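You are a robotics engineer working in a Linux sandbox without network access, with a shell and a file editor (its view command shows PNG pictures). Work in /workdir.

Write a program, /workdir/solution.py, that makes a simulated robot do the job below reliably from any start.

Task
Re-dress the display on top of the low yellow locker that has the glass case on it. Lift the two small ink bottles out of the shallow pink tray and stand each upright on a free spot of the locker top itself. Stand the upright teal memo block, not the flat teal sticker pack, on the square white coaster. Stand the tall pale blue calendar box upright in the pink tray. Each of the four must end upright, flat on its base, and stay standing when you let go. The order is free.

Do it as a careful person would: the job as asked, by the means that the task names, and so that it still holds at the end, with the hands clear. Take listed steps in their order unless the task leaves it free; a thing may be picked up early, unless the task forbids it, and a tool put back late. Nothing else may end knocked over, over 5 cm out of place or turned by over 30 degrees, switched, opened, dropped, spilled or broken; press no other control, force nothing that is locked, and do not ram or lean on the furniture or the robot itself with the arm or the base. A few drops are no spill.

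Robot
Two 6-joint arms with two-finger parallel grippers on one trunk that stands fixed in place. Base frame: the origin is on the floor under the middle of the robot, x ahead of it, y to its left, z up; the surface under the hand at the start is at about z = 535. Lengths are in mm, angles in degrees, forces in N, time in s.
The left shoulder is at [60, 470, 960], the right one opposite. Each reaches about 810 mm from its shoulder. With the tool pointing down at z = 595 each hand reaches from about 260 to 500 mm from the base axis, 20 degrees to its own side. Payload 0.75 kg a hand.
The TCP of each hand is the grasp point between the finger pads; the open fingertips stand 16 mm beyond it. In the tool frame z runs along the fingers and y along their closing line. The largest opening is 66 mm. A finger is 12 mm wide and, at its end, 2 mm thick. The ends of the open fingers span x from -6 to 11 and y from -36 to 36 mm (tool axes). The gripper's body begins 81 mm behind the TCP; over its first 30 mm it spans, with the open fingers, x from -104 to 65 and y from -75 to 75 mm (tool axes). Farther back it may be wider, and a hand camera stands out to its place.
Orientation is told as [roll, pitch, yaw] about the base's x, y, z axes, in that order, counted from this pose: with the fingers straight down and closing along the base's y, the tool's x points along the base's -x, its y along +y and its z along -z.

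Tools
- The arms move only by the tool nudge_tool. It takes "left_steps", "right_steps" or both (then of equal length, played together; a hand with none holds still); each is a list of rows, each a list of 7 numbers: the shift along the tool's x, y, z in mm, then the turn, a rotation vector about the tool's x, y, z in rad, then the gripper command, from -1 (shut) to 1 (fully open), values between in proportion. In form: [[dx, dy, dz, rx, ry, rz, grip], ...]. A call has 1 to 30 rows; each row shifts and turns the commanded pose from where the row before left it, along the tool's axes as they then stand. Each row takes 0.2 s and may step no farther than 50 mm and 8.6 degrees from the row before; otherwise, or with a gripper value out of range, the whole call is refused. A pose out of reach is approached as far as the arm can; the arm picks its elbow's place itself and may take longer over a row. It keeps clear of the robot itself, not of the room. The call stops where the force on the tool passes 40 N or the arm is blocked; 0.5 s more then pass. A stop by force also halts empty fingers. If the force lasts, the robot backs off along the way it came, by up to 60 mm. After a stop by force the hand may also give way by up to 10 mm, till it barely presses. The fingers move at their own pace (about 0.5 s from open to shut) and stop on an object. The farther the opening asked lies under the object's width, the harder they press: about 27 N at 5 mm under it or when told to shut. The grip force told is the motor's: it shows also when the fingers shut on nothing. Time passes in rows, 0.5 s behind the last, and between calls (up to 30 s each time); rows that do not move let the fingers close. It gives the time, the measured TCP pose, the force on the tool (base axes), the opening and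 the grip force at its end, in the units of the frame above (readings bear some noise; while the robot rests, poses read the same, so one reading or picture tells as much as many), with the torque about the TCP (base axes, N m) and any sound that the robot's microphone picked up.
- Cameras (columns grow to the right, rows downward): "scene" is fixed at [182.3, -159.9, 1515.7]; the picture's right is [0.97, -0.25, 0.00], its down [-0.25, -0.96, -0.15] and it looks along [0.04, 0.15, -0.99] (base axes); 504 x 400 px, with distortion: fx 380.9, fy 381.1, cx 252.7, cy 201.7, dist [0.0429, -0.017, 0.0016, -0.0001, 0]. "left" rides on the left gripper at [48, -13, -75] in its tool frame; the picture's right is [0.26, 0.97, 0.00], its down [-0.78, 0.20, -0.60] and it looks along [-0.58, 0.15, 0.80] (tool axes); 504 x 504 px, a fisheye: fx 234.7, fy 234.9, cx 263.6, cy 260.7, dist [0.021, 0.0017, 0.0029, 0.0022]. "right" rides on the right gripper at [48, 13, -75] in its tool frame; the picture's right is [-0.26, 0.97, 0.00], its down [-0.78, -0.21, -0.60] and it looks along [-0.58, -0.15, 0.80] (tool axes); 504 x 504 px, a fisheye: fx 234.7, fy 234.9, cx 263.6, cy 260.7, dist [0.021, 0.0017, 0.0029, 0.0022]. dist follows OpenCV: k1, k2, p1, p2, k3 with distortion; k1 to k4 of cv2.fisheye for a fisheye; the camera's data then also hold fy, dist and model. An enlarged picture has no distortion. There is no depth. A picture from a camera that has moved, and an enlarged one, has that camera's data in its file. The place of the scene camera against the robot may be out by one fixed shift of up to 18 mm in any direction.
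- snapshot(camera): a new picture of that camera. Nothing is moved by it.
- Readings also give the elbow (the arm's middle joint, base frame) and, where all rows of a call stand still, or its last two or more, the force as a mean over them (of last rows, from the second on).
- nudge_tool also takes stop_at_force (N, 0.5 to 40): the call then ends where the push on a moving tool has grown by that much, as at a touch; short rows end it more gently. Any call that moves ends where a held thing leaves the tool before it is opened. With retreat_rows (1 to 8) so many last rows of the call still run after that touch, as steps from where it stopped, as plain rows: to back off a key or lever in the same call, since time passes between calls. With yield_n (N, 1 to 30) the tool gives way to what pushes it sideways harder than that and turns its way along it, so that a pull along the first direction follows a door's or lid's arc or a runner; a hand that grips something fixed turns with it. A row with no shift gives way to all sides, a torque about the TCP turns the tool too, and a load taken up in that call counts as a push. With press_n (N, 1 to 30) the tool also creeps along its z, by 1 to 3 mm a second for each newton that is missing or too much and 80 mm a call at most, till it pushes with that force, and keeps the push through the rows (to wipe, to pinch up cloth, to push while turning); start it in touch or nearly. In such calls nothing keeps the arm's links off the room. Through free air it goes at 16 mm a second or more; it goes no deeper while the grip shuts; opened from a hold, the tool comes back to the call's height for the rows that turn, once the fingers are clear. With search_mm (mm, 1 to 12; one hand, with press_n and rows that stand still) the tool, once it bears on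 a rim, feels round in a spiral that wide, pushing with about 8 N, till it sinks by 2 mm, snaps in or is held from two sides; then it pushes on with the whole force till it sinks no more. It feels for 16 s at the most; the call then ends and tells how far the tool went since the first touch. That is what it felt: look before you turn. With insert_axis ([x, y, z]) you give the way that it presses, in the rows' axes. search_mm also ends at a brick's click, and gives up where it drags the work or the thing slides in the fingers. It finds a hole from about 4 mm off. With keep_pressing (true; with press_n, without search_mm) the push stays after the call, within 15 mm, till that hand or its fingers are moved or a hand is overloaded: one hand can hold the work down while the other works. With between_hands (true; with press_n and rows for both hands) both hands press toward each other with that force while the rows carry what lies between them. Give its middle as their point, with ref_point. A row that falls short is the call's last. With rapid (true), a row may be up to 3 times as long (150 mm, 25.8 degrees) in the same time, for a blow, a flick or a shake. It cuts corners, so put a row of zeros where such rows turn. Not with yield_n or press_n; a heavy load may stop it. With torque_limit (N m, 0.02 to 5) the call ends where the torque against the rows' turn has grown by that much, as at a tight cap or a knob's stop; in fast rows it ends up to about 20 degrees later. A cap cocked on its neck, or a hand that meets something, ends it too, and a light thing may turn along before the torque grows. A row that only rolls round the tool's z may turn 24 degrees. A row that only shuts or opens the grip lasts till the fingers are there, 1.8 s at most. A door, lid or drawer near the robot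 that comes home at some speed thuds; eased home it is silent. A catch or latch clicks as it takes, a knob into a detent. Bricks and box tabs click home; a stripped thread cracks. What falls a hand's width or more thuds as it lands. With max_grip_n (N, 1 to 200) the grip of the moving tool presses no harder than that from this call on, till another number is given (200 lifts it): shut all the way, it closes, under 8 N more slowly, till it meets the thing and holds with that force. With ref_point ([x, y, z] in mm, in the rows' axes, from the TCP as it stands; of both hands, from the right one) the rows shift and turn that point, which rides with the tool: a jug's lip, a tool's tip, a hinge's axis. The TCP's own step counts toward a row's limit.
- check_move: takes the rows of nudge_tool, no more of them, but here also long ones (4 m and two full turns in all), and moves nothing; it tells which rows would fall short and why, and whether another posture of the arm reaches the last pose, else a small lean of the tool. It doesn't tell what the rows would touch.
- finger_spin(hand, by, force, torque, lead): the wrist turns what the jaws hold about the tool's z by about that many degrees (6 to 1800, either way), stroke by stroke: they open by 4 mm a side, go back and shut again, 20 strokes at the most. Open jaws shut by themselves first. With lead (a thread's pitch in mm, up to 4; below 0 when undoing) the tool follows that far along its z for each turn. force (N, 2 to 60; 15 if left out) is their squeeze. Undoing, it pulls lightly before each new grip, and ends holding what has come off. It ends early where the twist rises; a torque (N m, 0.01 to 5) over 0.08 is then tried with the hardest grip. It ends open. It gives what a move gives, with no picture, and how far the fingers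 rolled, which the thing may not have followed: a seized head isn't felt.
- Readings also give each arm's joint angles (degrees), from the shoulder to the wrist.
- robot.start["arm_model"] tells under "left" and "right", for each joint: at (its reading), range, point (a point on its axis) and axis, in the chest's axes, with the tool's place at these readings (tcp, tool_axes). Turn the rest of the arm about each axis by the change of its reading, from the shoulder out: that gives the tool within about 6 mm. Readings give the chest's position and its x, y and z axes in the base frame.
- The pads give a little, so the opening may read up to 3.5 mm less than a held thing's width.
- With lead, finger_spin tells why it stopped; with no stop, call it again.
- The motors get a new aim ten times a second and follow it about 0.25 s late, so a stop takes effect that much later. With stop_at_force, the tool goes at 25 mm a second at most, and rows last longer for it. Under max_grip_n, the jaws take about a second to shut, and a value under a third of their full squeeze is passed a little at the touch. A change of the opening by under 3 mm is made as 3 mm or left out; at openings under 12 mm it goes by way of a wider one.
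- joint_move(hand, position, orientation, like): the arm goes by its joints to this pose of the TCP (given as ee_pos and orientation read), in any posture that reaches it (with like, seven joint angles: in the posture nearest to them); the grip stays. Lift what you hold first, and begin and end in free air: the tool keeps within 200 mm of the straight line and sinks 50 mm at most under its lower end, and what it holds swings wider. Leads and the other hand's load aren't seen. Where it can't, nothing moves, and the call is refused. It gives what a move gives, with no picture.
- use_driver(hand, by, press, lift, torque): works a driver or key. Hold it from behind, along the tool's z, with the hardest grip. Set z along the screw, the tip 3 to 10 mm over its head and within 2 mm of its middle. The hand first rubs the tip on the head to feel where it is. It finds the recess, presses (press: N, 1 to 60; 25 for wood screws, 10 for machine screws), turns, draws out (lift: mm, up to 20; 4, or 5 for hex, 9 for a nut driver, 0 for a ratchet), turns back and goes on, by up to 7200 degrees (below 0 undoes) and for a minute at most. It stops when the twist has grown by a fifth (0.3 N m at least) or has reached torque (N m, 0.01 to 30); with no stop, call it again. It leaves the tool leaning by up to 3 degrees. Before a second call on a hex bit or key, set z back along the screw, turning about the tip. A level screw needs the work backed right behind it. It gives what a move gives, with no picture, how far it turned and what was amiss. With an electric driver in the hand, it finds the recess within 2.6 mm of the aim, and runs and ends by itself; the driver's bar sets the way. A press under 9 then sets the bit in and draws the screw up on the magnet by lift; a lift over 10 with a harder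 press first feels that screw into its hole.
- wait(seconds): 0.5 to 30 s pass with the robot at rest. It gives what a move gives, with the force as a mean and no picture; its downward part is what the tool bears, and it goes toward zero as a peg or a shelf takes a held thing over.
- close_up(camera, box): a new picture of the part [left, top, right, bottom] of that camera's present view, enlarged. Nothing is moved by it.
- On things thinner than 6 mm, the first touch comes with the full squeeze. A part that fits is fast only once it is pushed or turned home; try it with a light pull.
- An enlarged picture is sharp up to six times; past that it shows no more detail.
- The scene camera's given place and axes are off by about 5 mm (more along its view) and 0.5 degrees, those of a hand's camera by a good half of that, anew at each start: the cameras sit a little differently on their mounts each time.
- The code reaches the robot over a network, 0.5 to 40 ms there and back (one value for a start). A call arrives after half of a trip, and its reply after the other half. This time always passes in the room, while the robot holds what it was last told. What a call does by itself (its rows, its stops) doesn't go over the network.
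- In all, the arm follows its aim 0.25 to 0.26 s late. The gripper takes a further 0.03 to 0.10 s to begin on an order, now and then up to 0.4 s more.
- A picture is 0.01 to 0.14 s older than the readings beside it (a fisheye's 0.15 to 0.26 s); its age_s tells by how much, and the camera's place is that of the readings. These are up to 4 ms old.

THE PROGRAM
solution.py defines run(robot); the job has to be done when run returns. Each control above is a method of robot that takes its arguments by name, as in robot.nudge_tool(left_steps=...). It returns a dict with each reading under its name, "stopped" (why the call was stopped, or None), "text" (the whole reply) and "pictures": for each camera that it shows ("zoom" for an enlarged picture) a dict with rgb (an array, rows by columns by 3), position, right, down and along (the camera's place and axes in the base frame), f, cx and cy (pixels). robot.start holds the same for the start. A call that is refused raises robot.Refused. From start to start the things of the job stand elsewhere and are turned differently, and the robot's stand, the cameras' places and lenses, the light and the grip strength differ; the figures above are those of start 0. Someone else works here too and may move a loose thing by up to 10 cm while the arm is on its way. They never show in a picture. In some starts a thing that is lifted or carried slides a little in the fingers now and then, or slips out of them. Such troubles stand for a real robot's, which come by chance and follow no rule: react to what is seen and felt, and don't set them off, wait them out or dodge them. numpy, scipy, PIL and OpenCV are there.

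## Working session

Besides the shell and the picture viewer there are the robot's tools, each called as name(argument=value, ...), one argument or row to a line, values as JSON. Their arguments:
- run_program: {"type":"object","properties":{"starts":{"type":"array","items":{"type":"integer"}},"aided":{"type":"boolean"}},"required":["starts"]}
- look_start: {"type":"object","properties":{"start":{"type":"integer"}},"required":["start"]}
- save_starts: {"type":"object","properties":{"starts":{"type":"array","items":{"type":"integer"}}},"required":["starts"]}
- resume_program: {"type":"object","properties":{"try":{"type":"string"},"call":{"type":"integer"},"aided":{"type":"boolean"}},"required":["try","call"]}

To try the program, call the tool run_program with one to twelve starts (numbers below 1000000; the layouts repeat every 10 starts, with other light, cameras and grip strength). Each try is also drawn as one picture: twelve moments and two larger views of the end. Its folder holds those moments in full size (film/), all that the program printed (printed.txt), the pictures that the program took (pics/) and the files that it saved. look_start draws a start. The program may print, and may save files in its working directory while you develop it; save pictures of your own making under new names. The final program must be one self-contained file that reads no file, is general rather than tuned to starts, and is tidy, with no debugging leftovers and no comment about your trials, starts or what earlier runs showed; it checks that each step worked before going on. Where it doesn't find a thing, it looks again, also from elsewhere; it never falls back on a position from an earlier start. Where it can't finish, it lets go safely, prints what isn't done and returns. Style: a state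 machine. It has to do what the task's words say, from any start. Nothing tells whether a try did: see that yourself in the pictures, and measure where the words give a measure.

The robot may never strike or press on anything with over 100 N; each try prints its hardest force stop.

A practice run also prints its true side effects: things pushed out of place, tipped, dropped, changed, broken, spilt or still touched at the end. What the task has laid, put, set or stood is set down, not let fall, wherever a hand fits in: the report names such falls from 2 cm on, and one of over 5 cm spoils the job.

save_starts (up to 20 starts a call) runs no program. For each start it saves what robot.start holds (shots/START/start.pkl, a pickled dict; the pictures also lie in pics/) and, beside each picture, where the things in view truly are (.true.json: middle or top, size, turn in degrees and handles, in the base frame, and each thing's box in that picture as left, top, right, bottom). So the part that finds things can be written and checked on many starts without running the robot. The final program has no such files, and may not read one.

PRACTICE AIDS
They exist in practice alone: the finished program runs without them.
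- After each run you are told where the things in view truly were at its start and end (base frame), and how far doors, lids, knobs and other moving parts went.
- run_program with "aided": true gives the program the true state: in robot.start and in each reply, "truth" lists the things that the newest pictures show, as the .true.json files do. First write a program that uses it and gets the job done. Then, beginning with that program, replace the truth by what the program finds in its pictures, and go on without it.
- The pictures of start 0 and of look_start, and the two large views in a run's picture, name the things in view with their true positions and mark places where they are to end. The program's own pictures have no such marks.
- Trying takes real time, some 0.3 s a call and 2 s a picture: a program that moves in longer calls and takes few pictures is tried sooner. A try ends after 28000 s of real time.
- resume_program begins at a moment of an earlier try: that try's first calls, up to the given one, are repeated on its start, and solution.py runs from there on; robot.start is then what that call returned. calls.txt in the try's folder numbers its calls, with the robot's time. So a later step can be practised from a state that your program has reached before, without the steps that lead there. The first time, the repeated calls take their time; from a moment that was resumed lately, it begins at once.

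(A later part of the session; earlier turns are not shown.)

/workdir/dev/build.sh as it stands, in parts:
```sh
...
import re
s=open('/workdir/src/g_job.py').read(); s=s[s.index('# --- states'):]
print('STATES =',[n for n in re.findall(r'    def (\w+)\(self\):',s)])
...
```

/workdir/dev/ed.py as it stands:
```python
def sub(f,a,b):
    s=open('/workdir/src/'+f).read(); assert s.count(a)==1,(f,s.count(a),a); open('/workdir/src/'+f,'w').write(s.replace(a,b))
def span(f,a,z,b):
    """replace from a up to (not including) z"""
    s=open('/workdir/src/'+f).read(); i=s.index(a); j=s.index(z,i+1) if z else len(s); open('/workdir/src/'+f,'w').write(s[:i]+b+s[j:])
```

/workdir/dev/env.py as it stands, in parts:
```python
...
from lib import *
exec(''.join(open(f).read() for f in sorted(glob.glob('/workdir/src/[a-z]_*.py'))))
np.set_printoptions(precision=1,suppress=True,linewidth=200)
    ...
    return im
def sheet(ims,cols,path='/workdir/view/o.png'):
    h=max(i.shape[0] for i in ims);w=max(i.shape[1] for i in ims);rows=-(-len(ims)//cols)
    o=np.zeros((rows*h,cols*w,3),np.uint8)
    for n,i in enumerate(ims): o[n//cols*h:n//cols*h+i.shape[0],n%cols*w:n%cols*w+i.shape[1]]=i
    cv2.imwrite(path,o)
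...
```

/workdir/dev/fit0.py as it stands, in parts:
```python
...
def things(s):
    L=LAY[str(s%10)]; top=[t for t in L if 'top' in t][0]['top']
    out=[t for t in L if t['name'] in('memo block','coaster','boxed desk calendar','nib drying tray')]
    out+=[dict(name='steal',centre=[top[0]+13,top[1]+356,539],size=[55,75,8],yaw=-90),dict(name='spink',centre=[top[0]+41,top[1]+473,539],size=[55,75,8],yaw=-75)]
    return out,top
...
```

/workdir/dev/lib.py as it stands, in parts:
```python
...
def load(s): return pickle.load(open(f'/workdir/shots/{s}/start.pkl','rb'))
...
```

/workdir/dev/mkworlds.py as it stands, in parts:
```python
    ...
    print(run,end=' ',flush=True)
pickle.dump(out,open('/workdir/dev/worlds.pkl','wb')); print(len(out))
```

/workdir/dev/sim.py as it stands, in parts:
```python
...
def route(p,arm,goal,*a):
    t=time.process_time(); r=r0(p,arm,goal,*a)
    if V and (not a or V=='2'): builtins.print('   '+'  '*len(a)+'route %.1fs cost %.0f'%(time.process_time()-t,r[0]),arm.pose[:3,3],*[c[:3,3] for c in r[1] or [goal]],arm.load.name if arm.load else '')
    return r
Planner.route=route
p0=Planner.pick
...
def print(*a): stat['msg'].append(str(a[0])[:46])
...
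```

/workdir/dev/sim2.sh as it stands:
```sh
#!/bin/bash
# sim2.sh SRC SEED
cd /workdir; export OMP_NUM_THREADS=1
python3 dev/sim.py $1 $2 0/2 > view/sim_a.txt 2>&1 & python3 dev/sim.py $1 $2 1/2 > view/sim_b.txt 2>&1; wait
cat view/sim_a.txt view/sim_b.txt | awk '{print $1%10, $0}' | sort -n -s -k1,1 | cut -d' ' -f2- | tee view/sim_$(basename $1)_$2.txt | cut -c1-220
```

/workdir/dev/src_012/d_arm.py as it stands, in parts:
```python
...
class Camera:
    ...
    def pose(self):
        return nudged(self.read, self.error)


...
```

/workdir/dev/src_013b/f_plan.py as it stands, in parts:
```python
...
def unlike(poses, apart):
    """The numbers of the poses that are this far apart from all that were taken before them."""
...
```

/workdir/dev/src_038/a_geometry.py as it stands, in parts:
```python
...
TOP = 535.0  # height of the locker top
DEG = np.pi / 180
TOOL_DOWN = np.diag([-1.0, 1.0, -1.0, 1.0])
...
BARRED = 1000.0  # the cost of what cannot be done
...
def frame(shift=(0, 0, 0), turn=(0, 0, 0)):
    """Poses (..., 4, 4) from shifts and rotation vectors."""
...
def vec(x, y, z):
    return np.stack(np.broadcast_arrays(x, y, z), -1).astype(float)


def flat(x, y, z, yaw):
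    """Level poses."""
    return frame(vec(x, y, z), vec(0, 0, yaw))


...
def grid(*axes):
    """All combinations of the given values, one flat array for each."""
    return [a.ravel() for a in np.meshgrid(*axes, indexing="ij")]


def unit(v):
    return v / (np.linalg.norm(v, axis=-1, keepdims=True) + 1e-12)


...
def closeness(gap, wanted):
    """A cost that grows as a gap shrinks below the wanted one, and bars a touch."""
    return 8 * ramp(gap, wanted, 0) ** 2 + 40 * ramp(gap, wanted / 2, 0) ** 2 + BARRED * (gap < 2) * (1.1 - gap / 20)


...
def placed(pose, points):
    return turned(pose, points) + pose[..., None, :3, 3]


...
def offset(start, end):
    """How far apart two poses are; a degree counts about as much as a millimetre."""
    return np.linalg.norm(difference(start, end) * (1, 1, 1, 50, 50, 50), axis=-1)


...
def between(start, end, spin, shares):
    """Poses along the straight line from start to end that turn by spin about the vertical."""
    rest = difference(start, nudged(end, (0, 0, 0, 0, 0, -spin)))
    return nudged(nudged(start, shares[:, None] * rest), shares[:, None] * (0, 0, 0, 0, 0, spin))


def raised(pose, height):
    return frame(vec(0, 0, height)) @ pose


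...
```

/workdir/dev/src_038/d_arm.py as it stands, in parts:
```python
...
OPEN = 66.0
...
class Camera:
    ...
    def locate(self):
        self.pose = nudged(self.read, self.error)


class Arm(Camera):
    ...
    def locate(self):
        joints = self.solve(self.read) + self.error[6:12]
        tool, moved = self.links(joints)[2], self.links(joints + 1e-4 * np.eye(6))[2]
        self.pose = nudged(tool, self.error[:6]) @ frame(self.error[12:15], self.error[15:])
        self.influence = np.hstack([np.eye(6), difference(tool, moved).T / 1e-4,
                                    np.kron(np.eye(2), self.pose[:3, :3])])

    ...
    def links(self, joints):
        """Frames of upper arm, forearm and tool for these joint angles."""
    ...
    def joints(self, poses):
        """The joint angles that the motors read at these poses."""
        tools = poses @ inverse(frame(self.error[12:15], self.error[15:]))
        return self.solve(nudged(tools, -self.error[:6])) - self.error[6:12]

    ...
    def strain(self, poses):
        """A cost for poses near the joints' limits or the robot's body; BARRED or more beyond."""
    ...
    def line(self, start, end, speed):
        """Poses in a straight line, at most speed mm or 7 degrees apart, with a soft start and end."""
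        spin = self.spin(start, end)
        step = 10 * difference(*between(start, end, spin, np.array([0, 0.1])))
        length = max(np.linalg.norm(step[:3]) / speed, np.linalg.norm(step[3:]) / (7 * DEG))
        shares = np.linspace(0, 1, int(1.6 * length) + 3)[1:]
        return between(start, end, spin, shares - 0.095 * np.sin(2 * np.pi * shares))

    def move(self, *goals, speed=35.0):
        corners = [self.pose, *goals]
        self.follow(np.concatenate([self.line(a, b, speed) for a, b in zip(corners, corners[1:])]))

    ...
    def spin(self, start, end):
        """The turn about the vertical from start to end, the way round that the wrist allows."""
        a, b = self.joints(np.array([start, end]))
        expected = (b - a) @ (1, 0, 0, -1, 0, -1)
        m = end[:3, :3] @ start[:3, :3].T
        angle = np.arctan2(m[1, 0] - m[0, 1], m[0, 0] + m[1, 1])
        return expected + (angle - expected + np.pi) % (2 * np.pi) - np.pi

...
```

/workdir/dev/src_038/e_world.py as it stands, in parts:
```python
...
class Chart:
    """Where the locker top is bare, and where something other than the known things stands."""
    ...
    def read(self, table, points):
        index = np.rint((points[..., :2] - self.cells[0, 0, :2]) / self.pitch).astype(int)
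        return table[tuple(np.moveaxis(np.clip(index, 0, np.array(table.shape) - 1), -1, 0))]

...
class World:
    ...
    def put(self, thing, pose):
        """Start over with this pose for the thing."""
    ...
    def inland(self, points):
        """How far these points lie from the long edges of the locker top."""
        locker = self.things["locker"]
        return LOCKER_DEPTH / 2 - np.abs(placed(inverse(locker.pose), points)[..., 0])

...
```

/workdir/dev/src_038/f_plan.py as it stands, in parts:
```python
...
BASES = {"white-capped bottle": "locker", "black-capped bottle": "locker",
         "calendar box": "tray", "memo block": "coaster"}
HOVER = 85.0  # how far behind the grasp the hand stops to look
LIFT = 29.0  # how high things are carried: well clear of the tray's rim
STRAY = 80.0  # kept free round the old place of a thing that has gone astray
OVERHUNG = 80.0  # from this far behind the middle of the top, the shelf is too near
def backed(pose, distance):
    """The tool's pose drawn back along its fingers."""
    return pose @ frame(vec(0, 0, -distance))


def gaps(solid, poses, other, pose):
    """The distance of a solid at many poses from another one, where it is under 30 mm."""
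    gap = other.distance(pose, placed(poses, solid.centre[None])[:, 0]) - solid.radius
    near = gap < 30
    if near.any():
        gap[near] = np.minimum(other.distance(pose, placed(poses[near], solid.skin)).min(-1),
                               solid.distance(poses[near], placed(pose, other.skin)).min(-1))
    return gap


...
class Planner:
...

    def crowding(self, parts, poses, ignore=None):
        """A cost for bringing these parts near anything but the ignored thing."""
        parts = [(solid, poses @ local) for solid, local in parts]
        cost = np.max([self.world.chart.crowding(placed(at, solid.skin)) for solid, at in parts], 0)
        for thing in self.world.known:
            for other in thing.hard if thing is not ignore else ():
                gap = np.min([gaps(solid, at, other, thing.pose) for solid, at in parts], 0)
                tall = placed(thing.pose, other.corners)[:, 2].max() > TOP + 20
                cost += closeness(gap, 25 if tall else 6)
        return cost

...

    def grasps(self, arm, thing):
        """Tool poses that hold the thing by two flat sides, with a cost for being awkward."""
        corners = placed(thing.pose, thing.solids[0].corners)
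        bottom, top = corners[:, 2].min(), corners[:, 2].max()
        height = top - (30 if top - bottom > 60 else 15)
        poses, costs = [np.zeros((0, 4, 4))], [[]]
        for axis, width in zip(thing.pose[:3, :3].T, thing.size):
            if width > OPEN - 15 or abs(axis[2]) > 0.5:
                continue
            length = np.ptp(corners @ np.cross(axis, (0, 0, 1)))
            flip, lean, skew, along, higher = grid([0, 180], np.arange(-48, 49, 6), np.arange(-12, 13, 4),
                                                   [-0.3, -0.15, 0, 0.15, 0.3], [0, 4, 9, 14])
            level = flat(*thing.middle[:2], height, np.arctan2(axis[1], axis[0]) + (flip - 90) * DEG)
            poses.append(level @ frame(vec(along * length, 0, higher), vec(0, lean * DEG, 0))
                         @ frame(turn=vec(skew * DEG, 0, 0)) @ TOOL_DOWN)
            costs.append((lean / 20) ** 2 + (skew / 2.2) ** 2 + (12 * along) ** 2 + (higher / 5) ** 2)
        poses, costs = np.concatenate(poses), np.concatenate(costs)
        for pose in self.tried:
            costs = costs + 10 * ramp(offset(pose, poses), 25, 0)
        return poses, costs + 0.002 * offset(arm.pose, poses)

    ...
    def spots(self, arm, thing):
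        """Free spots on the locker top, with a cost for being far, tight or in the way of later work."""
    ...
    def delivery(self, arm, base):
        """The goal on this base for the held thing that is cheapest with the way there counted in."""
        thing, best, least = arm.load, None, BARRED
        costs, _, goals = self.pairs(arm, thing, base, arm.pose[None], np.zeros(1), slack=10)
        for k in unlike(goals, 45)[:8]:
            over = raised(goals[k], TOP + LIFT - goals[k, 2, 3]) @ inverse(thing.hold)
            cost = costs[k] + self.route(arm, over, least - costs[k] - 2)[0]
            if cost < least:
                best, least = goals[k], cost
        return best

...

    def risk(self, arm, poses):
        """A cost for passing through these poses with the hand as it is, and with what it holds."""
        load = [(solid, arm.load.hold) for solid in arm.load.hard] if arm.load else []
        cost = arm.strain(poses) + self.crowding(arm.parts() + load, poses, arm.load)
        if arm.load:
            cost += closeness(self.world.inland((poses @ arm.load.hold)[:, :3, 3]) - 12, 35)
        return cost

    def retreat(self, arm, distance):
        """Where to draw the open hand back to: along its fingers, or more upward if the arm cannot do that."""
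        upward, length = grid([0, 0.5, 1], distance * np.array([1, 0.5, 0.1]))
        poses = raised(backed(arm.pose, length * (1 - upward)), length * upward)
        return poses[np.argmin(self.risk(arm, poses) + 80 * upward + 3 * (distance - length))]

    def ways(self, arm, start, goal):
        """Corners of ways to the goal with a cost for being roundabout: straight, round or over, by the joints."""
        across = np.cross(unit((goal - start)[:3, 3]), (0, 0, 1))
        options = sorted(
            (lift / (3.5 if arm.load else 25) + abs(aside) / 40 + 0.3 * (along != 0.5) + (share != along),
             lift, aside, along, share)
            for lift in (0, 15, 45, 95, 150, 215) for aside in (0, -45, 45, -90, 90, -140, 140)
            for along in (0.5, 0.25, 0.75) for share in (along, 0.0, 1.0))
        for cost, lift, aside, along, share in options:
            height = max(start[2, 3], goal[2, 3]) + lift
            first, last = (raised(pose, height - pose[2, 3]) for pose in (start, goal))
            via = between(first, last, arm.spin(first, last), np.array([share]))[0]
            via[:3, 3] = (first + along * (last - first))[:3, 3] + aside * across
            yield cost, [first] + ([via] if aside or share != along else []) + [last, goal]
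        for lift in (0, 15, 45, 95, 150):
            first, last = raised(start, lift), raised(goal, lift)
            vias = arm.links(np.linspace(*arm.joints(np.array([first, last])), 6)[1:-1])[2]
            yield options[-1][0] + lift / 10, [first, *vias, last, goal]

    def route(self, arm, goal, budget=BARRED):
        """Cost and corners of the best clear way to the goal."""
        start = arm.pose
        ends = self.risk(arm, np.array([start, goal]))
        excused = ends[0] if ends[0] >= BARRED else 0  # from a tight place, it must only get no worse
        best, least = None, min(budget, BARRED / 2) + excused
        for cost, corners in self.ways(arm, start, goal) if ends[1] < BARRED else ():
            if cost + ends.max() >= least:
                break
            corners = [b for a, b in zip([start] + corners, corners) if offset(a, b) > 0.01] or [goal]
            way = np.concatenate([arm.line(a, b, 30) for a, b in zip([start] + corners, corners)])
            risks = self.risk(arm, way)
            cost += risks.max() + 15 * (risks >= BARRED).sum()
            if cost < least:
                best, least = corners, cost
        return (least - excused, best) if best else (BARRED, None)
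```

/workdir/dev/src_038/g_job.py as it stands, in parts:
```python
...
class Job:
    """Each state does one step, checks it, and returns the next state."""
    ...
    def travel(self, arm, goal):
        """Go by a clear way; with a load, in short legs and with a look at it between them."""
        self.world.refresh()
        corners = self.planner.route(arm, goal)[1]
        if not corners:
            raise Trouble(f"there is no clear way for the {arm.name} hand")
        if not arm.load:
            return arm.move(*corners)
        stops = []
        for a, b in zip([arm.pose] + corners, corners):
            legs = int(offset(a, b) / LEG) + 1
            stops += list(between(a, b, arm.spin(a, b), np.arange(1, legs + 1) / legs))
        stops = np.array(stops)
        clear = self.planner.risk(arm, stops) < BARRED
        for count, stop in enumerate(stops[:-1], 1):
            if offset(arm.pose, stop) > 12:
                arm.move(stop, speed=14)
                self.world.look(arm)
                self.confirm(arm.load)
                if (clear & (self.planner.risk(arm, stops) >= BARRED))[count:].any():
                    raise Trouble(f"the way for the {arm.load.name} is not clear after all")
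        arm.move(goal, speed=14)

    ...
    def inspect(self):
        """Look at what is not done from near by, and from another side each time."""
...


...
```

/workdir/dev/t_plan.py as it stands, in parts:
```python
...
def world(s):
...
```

```bash
cd /workdir; cat > dev/maps.py <<'EOF'
import sys,glob,pickle
exec(''.join(open(f).read() for f in sorted(glob.glob('/workdir/src/[a-z]_*.py'))))
W=pickle.load(open('/workdir/dev/worlds.pkl','rb'))
class R: pass
ims=[]
for (n,run),d in W.items():
    if str(n) not in sys.argv[1:]: continue
    r=R(); r.start=d['start']; job=Job(r); w=job.world
    for k,p in d['things'].items(): w.put(w.things[k],p)
    vars(w.chart).update(d['chart'])
    for a,e in zip(w.arms,d['arms']): a.error=e; a.read=frame((300,450*a.side,850))@TOOL_DOWN; a.locate()
    K=.7; px=lambda p:np.stack([(330-p[...,1])*K,(660-p[...,0])*K],-1).astype(np.int32)
    im=np.full((int(460*K),int(900*K),3),255,np.uint8)
    C=Chart.cells
    for m,col in ((w.inland(C)>0,(200,240,240)),((w.inland(C)>0)&(w.chart.to_doubt==0),(200,200,200)),(w.chart.to_clutter==0,(90,90,90))):
        for p in px(C[m]): cv2.circle(im,tuple(map(int,p)),2,col,-1)
    t=min([w.things[k] for k in list(BASES)[:2]],key=lambda t:t.pose[1,3])
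    for a in w.arms:
        s,c=job.planner.spots(a,t)
        for p,k in list(zip(px(s),c)): cv2.circle(im,tuple(map(int,p)),2 if a.side>0 else 4,(0,int(255-min(k*6,255)),int(min(k*6,255))),-1 if a.side>0 else 1)
    for t in w.known:
        for s in t.solids[1:2] if t.furniture else t.solids:
            cv2.polylines(im,[cv2.convexHull(px(placed(t.pose,s.corners)))],True,(160,0,0),1)
    for y in range(-500,300,100): cv2.putText(im,str(y),tuple(map(int,px(np.array([205,y+15])))),0,.4,(0,0,0))
    for x in range(300,700,100): cv2.putText(im,str(x),tuple(map(int,px(np.array([x-4,325])))),0,.4,(0,0,0))
    cv2.putText(im,str(n),(560,15),0,.5,(0,0,0)); ims.append(im)
ims+=[ims[0]*0]*(len(ims)%2)
cv2.imwrite('/workdir/view/o.png',np.vstack([np.hstack(ims[k:k+2]) for k in range(0,len(ims),2)]))
EOF
OMP_NUM_THREADS=1 python3 dev/maps.py 1083 95 1008 1082 1081 1080
```

```text
(no output)
```

View /workdir/view/o.png

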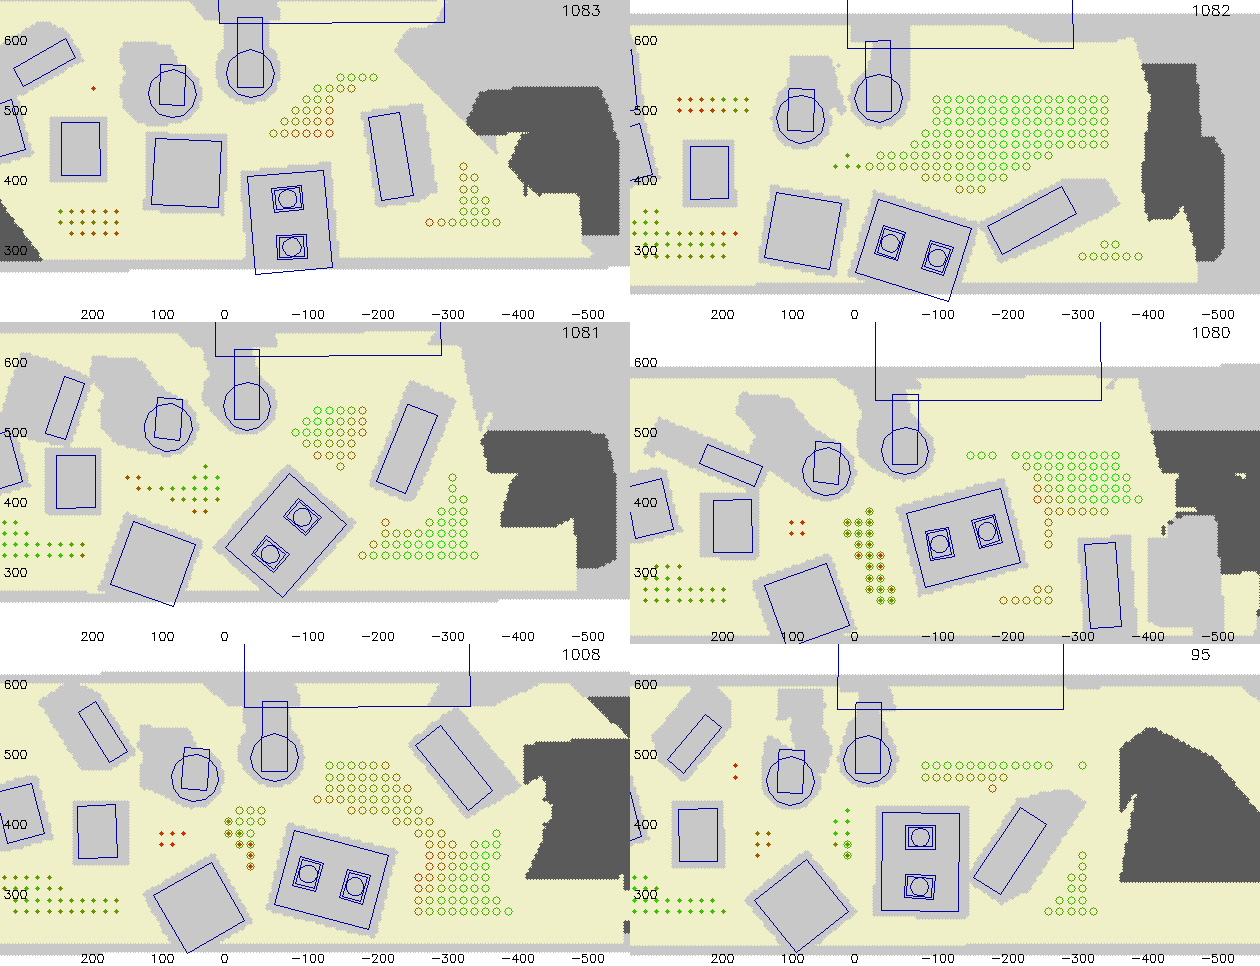

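```bash
cd /workdir; cat dev/ed.py; python3 - <<'EOF'
exec(open('/workdir/dev/ed.py').read())
F='f_plan'
import inspect
print(inspect.signature(sub))
EOF
```

```text
def sub(f,a,b):
    s=open('/workdir/src/'+f).read(); assert s.count(a)==1,(f,s.count(a),a); open('/workdir/src/'+f,'w').write(s.replace(a,b))
def span(f,a,z,b):
    """replace from a up to (not including) z"""
    s=open('/workdir/src/'+f).read(); i=s.index(a); j=s.index(z,i+1) if z else len(s); open('/workdir/src/'+f,'w').write(s[:i]+b+s[j:])
(f, a, b)
```

```bash
cd /workdir; python3 - <<'EOF'
exec(open('/workdir/dev/ed.py').read())
F='f_plan.py'
sub(F,'''where it is under 30 mm."""''','''where it is under 40 mm."""''')
sub(F,'near = gap < 30','near = gap < 40')
span(F,'    def crowding(self','    def grasps(','''    def crowding(self, parts, poses, ignore=None, berth=25):
        """Costs for bringing these parts near the clutter and each thing but the ignored one, a row for each."""
        parts = [(solid, poses @ local) for solid, local in parts]
        costs = [np.max([self.world.chart.crowding(placed(at, solid.skin)) for solid, at in parts], 0)]
        for thing in self.world.known:
            for other in thing.hard if thing is not ignore else ():
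                gap = np.min([gaps(solid, at, other, thing.pose) for solid, at in parts], 0)
                tall = placed(thing.pose, other.corners)[:, 2].max() > TOP + 20
                costs.append(closeness(gap, berth if tall else 6))
        return costs

    def access(self, arm, thing, poses):
        """A cost for going in to these poses and out again with the hand open."""
        way = [poses, backed(poses, 45), backed(poses, HOVER)]
        return np.max([sum(self.crowding(arm.parts(OPEN), at, thing)) for at in way], 0) + arm.strain(way[-1])

''')
span(F,'    def risk(self','    def retreat(','''    def hazards(self, arm, poses):
        """Costs for passing through these poses with the hand as it is and with what it holds, a row for each cause."""
        if not arm.load:  # it goes fast and without a look, so it keeps farther off
            return np.array([arm.strain(poses), *self.crowding(arm.parts(), poses, berth=40)])
        load = [(solid, arm.load.hold) for solid in arm.load.hard]
        brink = closeness(self.world.inland((poses @ arm.load.hold)[:, :3, 3]) - 12, 35)
        return np.array([arm.strain(poses), brink, *self.crowding(arm.parts() + load, poses, arm.load)])

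    def risk(self, arm, poses):
        return self.hazards(arm, poses).sum(0)

''')
span(F,'    def ways(self',None,'''    def ways(self, arm, start, goal):
        """Corners of ways to the goal with a cost for being roundabout: straight, round or over, by the joints."""
        across = np.cross(unit((goal - start)[:3, 3]), (0, 0, 1))
        lifts = {lift: lift / 3.5 + HIGH * (lift > 15) if arm.load else lift / 25 for lift in (0, 15, 45, 95, 150, 215)}
        options = sorted(
            (lifts[lift] + abs(aside) / 40 + 0.3 * (along != 0.5) + (share != along), lift, aside, along, share)
            for lift in lifts for aside in (0, -25, 25, -50, 50, -90, 90, -140, 140)
            for along in (0.5, 0.25, 0.75) for share in (along, 0.0, 1.0))
        for cost, lift, aside, along, share in options:
            height = max(start[2, 3], goal[2, 3]) + lift
            first, last = (raised(pose, height - pose[2, 3]) for pose in (start, goal))
            via = between(first, last, arm.spin(first, last), np.array([share]))[0]
            via[:3, 3] = (first + along * (last - first))[:3, 3] + aside * across
            yield cost, [first] + ([via] if aside or share != along else []) + [last, goal]
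        for lift in lifts:
            first, last = raised(start, lift), raised(goal, lift)
            vias = arm.links(np.linspace(*arm.joints(np.array([first, last])), 6)[1:-1])[2]
            yield options[-1][0] + lifts[lift], [first, *vias, last, goal]

    def route(self, arm, goal, budget=BARRED):
        """Cost and corners of the best clear way to the goal."""
        start = arm.pose
        ends = self.hazards(arm, np.array([start, goal]))
        excused = ends[:, :1] * (ends[:, :1] >= BARRED)  # out of a tight place, it must only get no worse
        unavoidable = np.maximum(ends[:, 0] - excused[:, 0], ends[:, 1]).sum()
        best, least = None, min(budget, BARRED / 2)
        for cost, corners in self.ways(arm, start, goal):
            if cost + unavoidable >= least:
                break
            corners = [b for a, b in zip([start] + corners, corners) if offset(a, b) > 0.01] or [goal]
            way = np.concatenate([arm.line(a, b, 30) for a, b in zip([start] + corners, corners)])
            hazards = self.hazards(arm, way)
            leaving = np.cumprod(hazards >= BARRED, axis=1)
            cost += (hazards - leaving * excused).max(1).sum() + 15 * leaving.sum()
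            if cost < least:
                best, least = corners, cost
        return (least, best) if best else (BARRED, None)
''')
sub(F,'STRAY = 80.0','HIGH = 30.0  # the cost of carrying a thing so high that it would not stand a slip\nSTRAY = 80.0')
sub(F,'''np.zeros(1), slack=10)
        for k in unlike(goals, 45)[:8]:''','''np.zeros(1), slack=HIGH)
        for k in unlike(goals, 45)[:16]:''')
sub('g_job.py','''        corners = self.planner.route(arm, goal)[1]
''','''        cost, corners = self.planner.route(arm, goal)
''')
sub('g_job.py','return arm.move(*corners)','return arm.move(*corners, speed=35 if cost < 15 else 14)')
EOF
time dev/sim2.sh src 1
```

```text
90 - empty 21 loc loaded 19 cal high 29 whi rows 498 5s [278. -76.] [ 438. -332.] 
1080 - empty 21 loc loaded 17 cal high 29 whi rows 519 5s [ 454. -252.] [ 422. -316.] 
1040 - empty 31 cal loaded 18 cal high 29 whi rows 493 5s [294. -44.] [ 438. -316.] 
1041 - empty 28 loc loaded 15 bla high 29 whi rows 533 4s [ 326. -204.] [ 326. -268.] 
1021 - empty 28 loc loaded 22 whi high 29 whi rows 528 4s [ 358. -236.] [ 358. -316.] 
1081 - empty 29 loc loaded 24 cal high 29 whi rows 533 5s [ 326. -236.] [ 342. -316.] 
82 - empty 32 loc loaded 10 cal high 29 whi rows 532 6s [ 470. -172.] [ 486. -268.] 
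1082 - empty 30 cal loaded 12 cal high 44 bla rows 535 10s [ 438. -172.] [ 454. -268.] 
92 - empty 36 cal loaded 10 cal high 29 whi rows 521 7s [ 438. -124.] [ 486. -252.] 
1063 - empty 35 cal loaded 11 cal high 124 whi rows 609 31s [ 438. -348.] [ 326. -316.] 
93 - empty 31 cal loaded 11 cal high 125 whi rows 560 17s [ 470. -332.] [ 342. -332.] 
1083 - empty 34 cal loaded 13 cal high 75 whi rows 579 14s [ 406. -348.] [ 342. -332.] 
94 - empty 24 loc loaded 13 cal high 29 whi rows 589 9s [ 406. -348.] [ 342. -268.] 
1084 - empty 21 loc loaded 15 loc high 29 whi rows 570 7s [ 406. -300.] [ 342. -236.] 
95 - empty 3 cal loaded 7 cal high 30 bla rows 563 20s [ 486. -220.] [ 278. -316.] 
1085 - empty 17 loc loaded 8 cal high 44 whi rows 531 17s [ 502. -316.] [ 486. -156.] 
96 - empty 40 loc loaded 19 whi high 29 whi rows 559 5s [ 486. -172.] [294. -28.] 
1026 - empty 41 loc loaded 19 whi high 29 whi rows 571 5s [ 470. -204.] [278. -60.] 
1037 - empty 34 loc loaded 22 cal high 30 bla rows 590 5s [ 310. -124.] [ 470. -332.] 
1077 - empty 36 loc loaded 23 cal high 30 bla rows 537 9s [ 326. -124.] [ 470. -332.] 
1057 - empty 40 loc loaded 15 cal high 30 bla rows 598 7s [ 342. -124.] [ 470. -364.] 
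1008 - empty 18 loc loaded 18 loc high 74 cal rows 558 16s [ 310. -316.] [ 438. -220.] 
98 - empty 16 loc loaded 16 loc high 74 cal rows 595 17s [ 294. -316.] [ 422. -220.] 
1049 - empty 27 loc loaded 14 tal high 30 whi rows 613 5s [ 406. -252.] [ 326. -204.] 
99 - empty 25 loc loaded 13 tal high 30 cal rows 587 5s [ 326. -220.] [ 406. -268.] 
1099 - empty 25 loc loaded 13 tal high 30 mem rows 604 5s [ 342. -236.] [ 422. -284.] 
real	2m16.363s
user	4m2.686s
sys	0m1.481s
```

```bash
cd /workdir; export OMP_NUM_THREADS=1; V=2 python3 dev/sim.py src 1 0/1 95 > view/a.txt & V=2 python3 dev/sim.py src 1 0/1 93 1008 > view/b.txt; wait; grep -v "cost 1000" view/a.txt | cut -c1-200 | head -40;  grep -v "cost 1000" view/b.txt | cut -c1-200 | head -70
```

```text
pick white-capped bottle [384. -85. 539.] cost 34.4 right
   route 0.0s cost 0 [ 300. -441.  850.] [371. -85. 850.] [371. -85. 695.] 
     route 0.6s cost 3 [384. -86. 595.] [ 480. -171.  595.] [ 486. -220.  595.] white-capped bottle
   route 0.6s cost 3 [384. -86. 595.] [ 480. -171.  595.] [ 486. -220.  595.] white-capped bottle
pick black-capped bottle [313. -84. 539.] cost 46.6 right
   route 4.3s cost 78 [ 476. -213.  671.] [ 438. -190.  666.] [ 402. -160.  660.] [ 364. -133.  655.] [ 325. -109.  650.] [292. -77. 646.] 
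     route 1.8s cost 44 [319. -84. 593.] [ 250. -195.  593.] [ 280. -321.  593.] [ 280. -321.  592.] black-capped bottle
   route 1.8s cost 44 [319. -84. 593.] [ 250. -195.  593.] [ 280. -321.  593.] [ 280. -321.  592.] black-capped bottle
pick calendar box [ 365. -213.  535.] cost 0.8 right
   route 3.3s cost 34 [ 270. -292.  665.] [ 286. -296.  673.] [ 308. -286.  683.] [ 331. -273.  697.] [ 355. -257.  715.] [ 386. -227.  737.] 
     route 0.0s cost 0 [ 363. -212.  645.] [347. -85. 645.] [347. -85. 645.] calendar box
   route 0.0s cost 0 [ 363. -212.  645.] [347. -60. 645.] [347. -60. 645.] calendar box
pick memo block [518. 238. 535.] cost 2.8 left
   route 0.0s cost 0 [368. -86. 717.] [368. -86. 850.] [ 300. -450.  850.] 
   route 0.0s cost 0 [300. 450. 850.] [508. 246. 850.] [508. 246. 729.] 
     route 0.4s cost 3 [517. 238. 632.] [432. 242. 632.] [286.  86. 632.] memo block
   route 0.3s cost 3 [517. 238. 632.] [437. 246. 632.] [305. 101. 632.] memo block
   route 0.0s cost 0 [279.  92. 708.] [279.  92. 850.] [300. 450. 850.] 
95 - empty 3 cal loaded 7 cal high 30 bla rows 563 17s [ 486. -220.] [ 278. -316.] 
pick black-capped bottle [311. -86. 539.] cost 30.9 right
   route 0.0s cost 1 [ 312. -460.  846.] [285. -88. 846.] [285. -88. 698.] 
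     route 0.1s cost 6 [311. -87. 603.] [ 342. -332.  603.] black-capped bottle
   route 0.1s cost 6 [311. -87. 603.] [ 342. -332.  603.] black-capped bottle
pick white-capped bottle [380. -81. 539.] cost 45.4 right
   route 0.0s cost 0 [ 340. -311.  678.] [ 340. -311.  695.] [368. -90. 695.] 
     route 3.2s cost 60 [379. -82. 596.] [379. -82. 691.] [ 470. -331.  691.] [ 470. -331.  596.] white-capped bottle
   route 3.1s cost 60 [379. -82. 596.] [379. -82. 691.] [ 470. -331.  691.] [ 470. -331.  596.] white-capped bottle
pick calendar box [ 439. -228.  535.] cost 1.2 right
   route 0.0s cost 0 [ 466. -321.  675.] [ 466. -321.  740.] [ 439. -228.  740.] 
     route 0.0s cost 0 [ 438. -230.  644.] [345. -83. 644.] [345. -83. 644.] calendar box
   route 0.0s cost 0 [ 438. -230.  644.] [ 347. -108.  644.] [ 347. -108.  644.] calendar box
pick memo block [576. 265. 535.] cost 7.7 left
   route 0.0s cost 0 [345. -84. 719.] [345. -84. 850.] [ 300. -450.  850.] 
   route 0.0s cost 0 [300. 450. 850.] [550. 309. 850.] [550. 309. 723.] 
     route 0.1s cost 1 [575. 264. 639.] [476. 179. 639.] [417.  63. 639.] memo block
   route 0.2s cost 2 [575. 264. 639.] [433. 140. 639.] [442.  62. 639.] memo block
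   route 0.0s cost 0 [419. 104. 707.] [419. 104. 850.] [300. 450. 850.] 
93 - empty 31 cal loaded 11 cal high 125 whi rows 560 14s [ 470. -332.] [ 342. -332.] 
pick white-capped bottle [ 313. -177.  539.] cost 18.6 right
   route 0.0s cost 0 [ 306. -439.  855.] [ 324. -140.  855.] [ 324. -140.  690.] 
     route 0.0s cost 0 [ 313. -176.  597.] [ 310. -315.  597.] white-capped bottle
   route 0.0s cost 0 [ 313. -176.  597.] [ 310. -315.  597.] white-capped bottle
pick black-capped bottle [ 331. -110.  539.] cost 23.3 right
   route 0.0s cost 0 [ 318. -285.  670.] [ 318. -285.  691.] [ 331. -110.  691.] 
     route 0.0s cost 0 [ 331. -111.  590.] [ 438. -220.  590.] [ 438. -220.  590.] black-capped bottle
   route 0.0s cost 0 [ 331. -111.  590.] [ 438. -220.  590.] [ 438. -220.  590.] black-capped bottle
pick calendar box [ 483. -319.  535.] cost 5.1 right
   route 1.0s cost 8 [ 438. -222.  665.] [ 438. -222.  740.] [ 434. -312.  740.] [ 483. -319.  740.] 
     route 2.3s cost 46 [ 484. -320.  643.] [ 484. -320.  688.] [ 323. -144.  688.] [ 323. -144.  643.] calendar box
   route 2.3s cost 46 [ 484. -320.  643.] [ 484. -320.  688.] [ 298. -137.  688.] [ 298. -137.  643.] calendar box
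pick memo block [534. 183. 535.] cost 20.1 left
   route 0.0s cost 1 [ 323. -145.  717.] [ 323. -145.  850.] [ 300. -450.  850.] 
   route 0.0s cost 0 [300. 450. 850.] [507. 177. 850.] [507. 177. 741.] 
     route 0.1s cost 1 [532. 183. 648.] [458. 171. 648.] [282.  46. 648.] [282.  46. 648.] memo block
   route 0.1s cost 1 [532. 183. 648.] [400. 149. 648.] [288.  70. 648.] [288.  70. 648.] memo block
   route 0.0s cost 3 [262.  53. 721.] [262.  53. 850.] [300. 450. 850.] 
1008 - empty 18 loc loaded 18 loc high 74 cal rows 558 13s [ 310. -316.] [ 438. -220.] 
```

```bash
cd /workdir; export OMP_NUM_THREADS=1; python3 - <<'EOF'
s=open('dev/sim.py').read()
s=s.replace("    return r\nPlanner.route=route","    if os.environ.get('WHY') and not a and r[0]>25: exec(open('dev/why.py').read(),dict(globals(),p=p,arm=arm,goal=goal,r=r))\n    return r\nPlanner.route=route")
open('dev/sim.py','w').write(s)
EOF
cat > dev/why.py <<'EOF'
P=builtins.print
names=['strain']+(['brink'] if arm.load else [])+['clutter']+[t.name[:3]+str(k) for t in p.world.known if t is not arm.load for k in range(len(t.hard))]
def show(h): return ' '.join('%s %.0f'%(n,v) for n,v in zip(names,h) if v>1)
for tag,pose in (('start',arm.pose),('goal',goal)):
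    P('      ',tag,'q',arm.joints(pose)/DEG,'z',pose[:3,2].round(2).tolist())
    for h in (0,15,45,95): P('         +%d:'%h,show(p.hazards(arm,raised(pose,h)[None])[:,0]))
way=np.concatenate([arm.line(a,b,30) for a,b in zip([arm.pose]+r[1],r[1])]); P('       way:',show(p.hazards(arm,way).max(1)))
EOF
WHY=1 V=1 python3 dev/sim.py src 1 0/1 95 | cut -c1-200 | head -50
```

```text
pick white-capped bottle [384. -85. 539.] cost 34.4 right
   route 0.0s cost 0 [ 300. -441.  850.] [371. -85. 850.] [371. -85. 695.] 
   route 0.7s cost 3 [384. -86. 595.] [ 480. -171.  595.] [ 486. -220.  595.] white-capped bottle
pick black-capped bottle [313. -84. 539.] cost 46.6 right
   route 5.3s cost 78 [ 476. -213.  671.] [ 438. -190.  666.] [ 402. -160.  660.] [ 364. -133.  655.] [ 325. -109.  650.] [292. -77. 646.] 
       start q [  32.   28.   78.   -6.   35. -113.] z [0.09, -0.05, -0.99]
         +0: 
         +15: 
         +45: 
         +95: 
       goal q [ 67.  26.  86. -34.  31. -80.] z [0.3, -0.09, -0.95]
         +0: strain 9
         +15: strain 1239
         +45: strain 2738
         +95: strain 2963
       way: strain 27 cal0 37
   route 2.3s cost 44 [319. -84. 593.] [ 250. -195.  593.] [ 280. -321.  593.] [ 280. -321.  592.] black-capped bottle
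       start q [ 64.  17.  80. -38.  28. -79.] z [0.3, -0.09, -0.95]
         +0: 
         +15: 
         +45: 
         +95: strain 1631
       goal q [ 45.  24. 116. -70.  16.  -1.] z [0.1, -0.29, -0.95]
         +0: strain 3
         +15: strain 3
         +45: strain 3
         +95: strain 6
       way: strain 24 brink 2 cal0 15
pick calendar box [ 365. -213.  535.] cost 0.8 right
   route 4.2s cost 34 [ 270. -292.  665.] [ 286. -296.  673.] [ 308. -286.  683.] [ 331. -273.  697.] [ 355. -257.  715.] [ 386. -227.  737.] 
       start q [ 50.  39. 120. -40.  22. -26.] z [0.1, -0.29, -0.95]
         +0: strain 33
         +15: strain 1181
         +45: strain 1176
         +95: strain 1173
       goal q [  30.   43.   95.   18.   43. -131.] z [-0.17, 0.11, -0.98]
         +0: 
         +15: 
         +45: 
         +95: 
       way: strain 20 cal0 1
   route 0.0s cost 0 [ 363. -212.  645.] [347. -60. 645.] [347. -60. 645.] calendar box
pick memo block [518. 238. 535.] cost 2.8 left
   route 0.0s cost 0 [368. -86. 717.] [368. -86. 850.] [ 300. -450.  850.] 
   route 0.0s cost 0 [300. 450. 850.] [508. 246. 850.] [508. 246. 729.] 
   route 0.4s cost 3 [517. 238. 632.] [437. 246. 632.] [305. 101. 632.] memo block
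   route 0.0s cost 0 [279.  92. 708.] [279.  92. 850.] [300. 450. 850.] 
95 - empty 3 cal loaded 7 cal high 30 bla rows 563 21s [ 486. -220.] [ 278. -316.] 
```

```bash
cd /workdir; python3 - <<'EOF'
exec(open('/workdir/dev/ed.py').read())
F='f_plan.py'
span(F,'    def ways(self','    def route(','''    def headroom(self, arm, pose):
        """How far the hand can rise from this pose without getting into a tighter place."""
        heights = np.arange(0, 400, 5)
        risks = self.risk(arm, raised(pose, heights))
        return heights[np.cumprod(risks < risks[0] + 12).sum() - 1]

    def ways(self, arm, start, goal):
        """Corners of ways to the goal with a cost for being roundabout: straight, round or over, by the joints."""
        across = np.cross(unit((goal - start)[:3, 3]), (0, 0, 1))
        ends = np.array([start, goal])
        headroom = [self.headroom(arm, end) for end in ends]
        lifts = {lift: lift / 3.5 + HIGH * (lift > 15) if arm.load else lift / 25 for lift in (0, 15, 45, 95, 150, 215)}
        options = sorted(
            (lifts[lift] + abs(aside) / 40 + 0.3 * (along != 0.5) + (share != along), lift, aside, along, share)
            for lift in lifts for aside in (0, -25, 25, -50, 50, -90, 90, -140, 140)
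            for along in (0.5, 0.25, 0.75) for share in (along, 0.0, 1.0))
        for cost, lift, aside, along, share in options:
            height = ends[:, 2, 3].max() + lift
            first, last = raised(ends, np.minimum(height - ends[:, 2, 3], headroom))
            via = between(first, last, arm.spin(first, last), np.array([share]))[0]
            via[:3, 3] = (first + along * (last - first))[:3, 3] + aside * across
            bent = aside or share != along or height > via[2, 3] + 1
            yield cost, [first] + [raised(via, height - via[2, 3])] * bool(bent) + [last, goal]
        for lift in lifts:
            first, last = raised(ends, np.minimum(lift, headroom))
            vias = arm.links(np.linspace(*arm.joints(np.array([first, last])), 6)[1:-1])[2]
            yield options[-1][0] + lifts[lift], [first, *vias, last, goal]

''')
EOF
export OMP_NUM_THREADS=1; WHY=1 V=1 python3 dev/sim.py src 1 0/1 95 | cut -c1-200 | grep -v '  +' | head -50
```

```text
pick white-capped bottle [384. -85. 539.] cost 34.4 right
   route 0.0s cost 0 [ 300. -441.  850.] [371. -85. 850.] [371. -85. 695.] 
   route 0.8s cost 3 [384. -86. 595.] [ 480. -171.  595.] [ 486. -220.  595.] white-capped bottle
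pick black-capped bottle [313. -84. 539.] cost 46.6 right
   route 5.3s cost 24 [ 476. -213.  671.] [ 484. -107.  671.] [292. -77. 651.] [292. -77. 646.] 
   route 2.3s cost 44 [319. -84. 593.] [ 250. -195.  593.] [ 280. -321.  593.] [ 280. -321.  592.] black-capped bottle
       start q [ 64.  17.  80. -38.  28. -79.] z [0.3, -0.09, -0.95]
       goal q [ 45.  24. 116. -70.  16.  -1.] z [0.1, -0.29, -0.95]
       way: strain 24 brink 2 cal0 15
pick calendar box [ 365. -213.  535.] cost 0.8 right
   route 0.0s cost 25 [ 270. -292.  665.] [ 328. -260.  737.] [ 386. -227.  737.] 
   route 0.0s cost 0 [ 363. -212.  645.] [347. -60. 645.] [347. -60. 645.] calendar box
pick memo block [518. 238. 535.] cost 2.8 left
   route 0.0s cost 0 [368. -86. 717.] [368. -86. 850.] [ 300. -450.  850.] 
   route 0.0s cost 0 [300. 450. 850.] [508. 246. 850.] [508. 246. 729.] 
   route 0.4s cost 3 [517. 238. 632.] [437. 246. 632.] [305. 101. 632.] memo block
   route 0.0s cost 0 [279.  92. 708.] [279.  92. 850.] [300. 450. 850.] 
95 - empty 23 cal loaded 7 cal high 30 bla rows 564 17s [ 486. -220.] [ 278. -316.] 
```

```bash
cd /workdir; python3 - <<'EOF'
exec(open('/workdir/dev/ed.py').read())
F='f_plan.py'
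sub(F,'''        unavoidable = np.maximum(ends[:, 0] - excused[:, 0], ends[:, 1]).sum()
''','')
sub(F,'if cost + unavoidable >= least:','if cost + ends[:, 1].sum() >= least:')
EOF
cat > dev/maps2.py <<'EOF'
import sys,glob,pickle
exec(''.join(open(f).read() for f in sorted(glob.glob('/workdir/src/[a-z]_*.py'))))
W=pickle.load(open('/workdir/dev/worlds.pkl','rb'))
class R: pass
ims=[]
for (n,run),d in W.items():
    if str(n) not in sys.argv[1:]: continue
    r=R(); r.start=d['start']; job=Job(r); w=job.world; P=job.planner
    for k,p in d['things'].items(): w.put(w.things[k],p)
    vars(w.chart).update(d['chart'])
    for a,e in zip(w.arms,d['arms']): a.error=e; a.read=frame((300,450*a.side,850))@TOOL_DOWN; a.locate()
    K=1.2; px=lambda p:np.stack([(100-p[...,1])*K,(600-p[...,0])*K],-1).astype(np.int32)
    im=np.full((int(370*K),int(540*K),3),255,np.uint8)
    C=Chart.cells
    for m,col in ((w.inland(C)>0,(200,240,240)),((w.inland(C)>0)&(w.chart.to_doubt==0),(200,200,200)),(w.chart.to_clutter==0,(90,90,90))):
        for p in px(C[m]): cv2.circle(im,tuple(map(int,p)),3,col,-1)
    t=min([w.things[k] for k in list(BASES)[:2]],key=lambda t:t.pose[1,3]); a=w.arms[1]
    s,c=P.spots(a,t)
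    yaw,lean=grid(np.arange(0,360,30)*DEG,np.array([0,15,30])*DEG)
    for p,q,k in zip(px(s),s,c):
        tools=flat(q[0],q[1],TOP+23,yaw)@frame(turn=vec(0,lean,0))@TOOL_DOWN
        acc=a.strain(tools)+P.access(a,t,tools)+(lean/DEG/20)**2
        cv2.putText(im,'%d'%min(99,k),(int(p[0])-6,int(p[1])),0,.27,(0,100,0)); cv2.putText(im,'%d'%min(99,acc.min()),(int(p[0])-6,int(p[1])+8),0,.27,(0,0,200))
    for t in w.known:
        for s in t.solids[1:2] if t.furniture else t.solids:
            cv2.polylines(im,[cv2.convexHull(px(placed(t.pose,s.corners)))],True,(160,0,0),1)
    cv2.putText(im,str(n),(560,15),0,.5,(0,0,0)); ims.append(im)
ims+=[ims[0]*0]*(len(ims)%2)
cv2.imwrite('/workdir/view/o.png',np.vstack([np.hstack(ims[k:k+2]) for k in range(0,len(ims),2)]))
EOF
OMP_NUM_THREADS=1 python3 dev/maps2.py 1083 95 1008 1081
```

```text
(no output)
```

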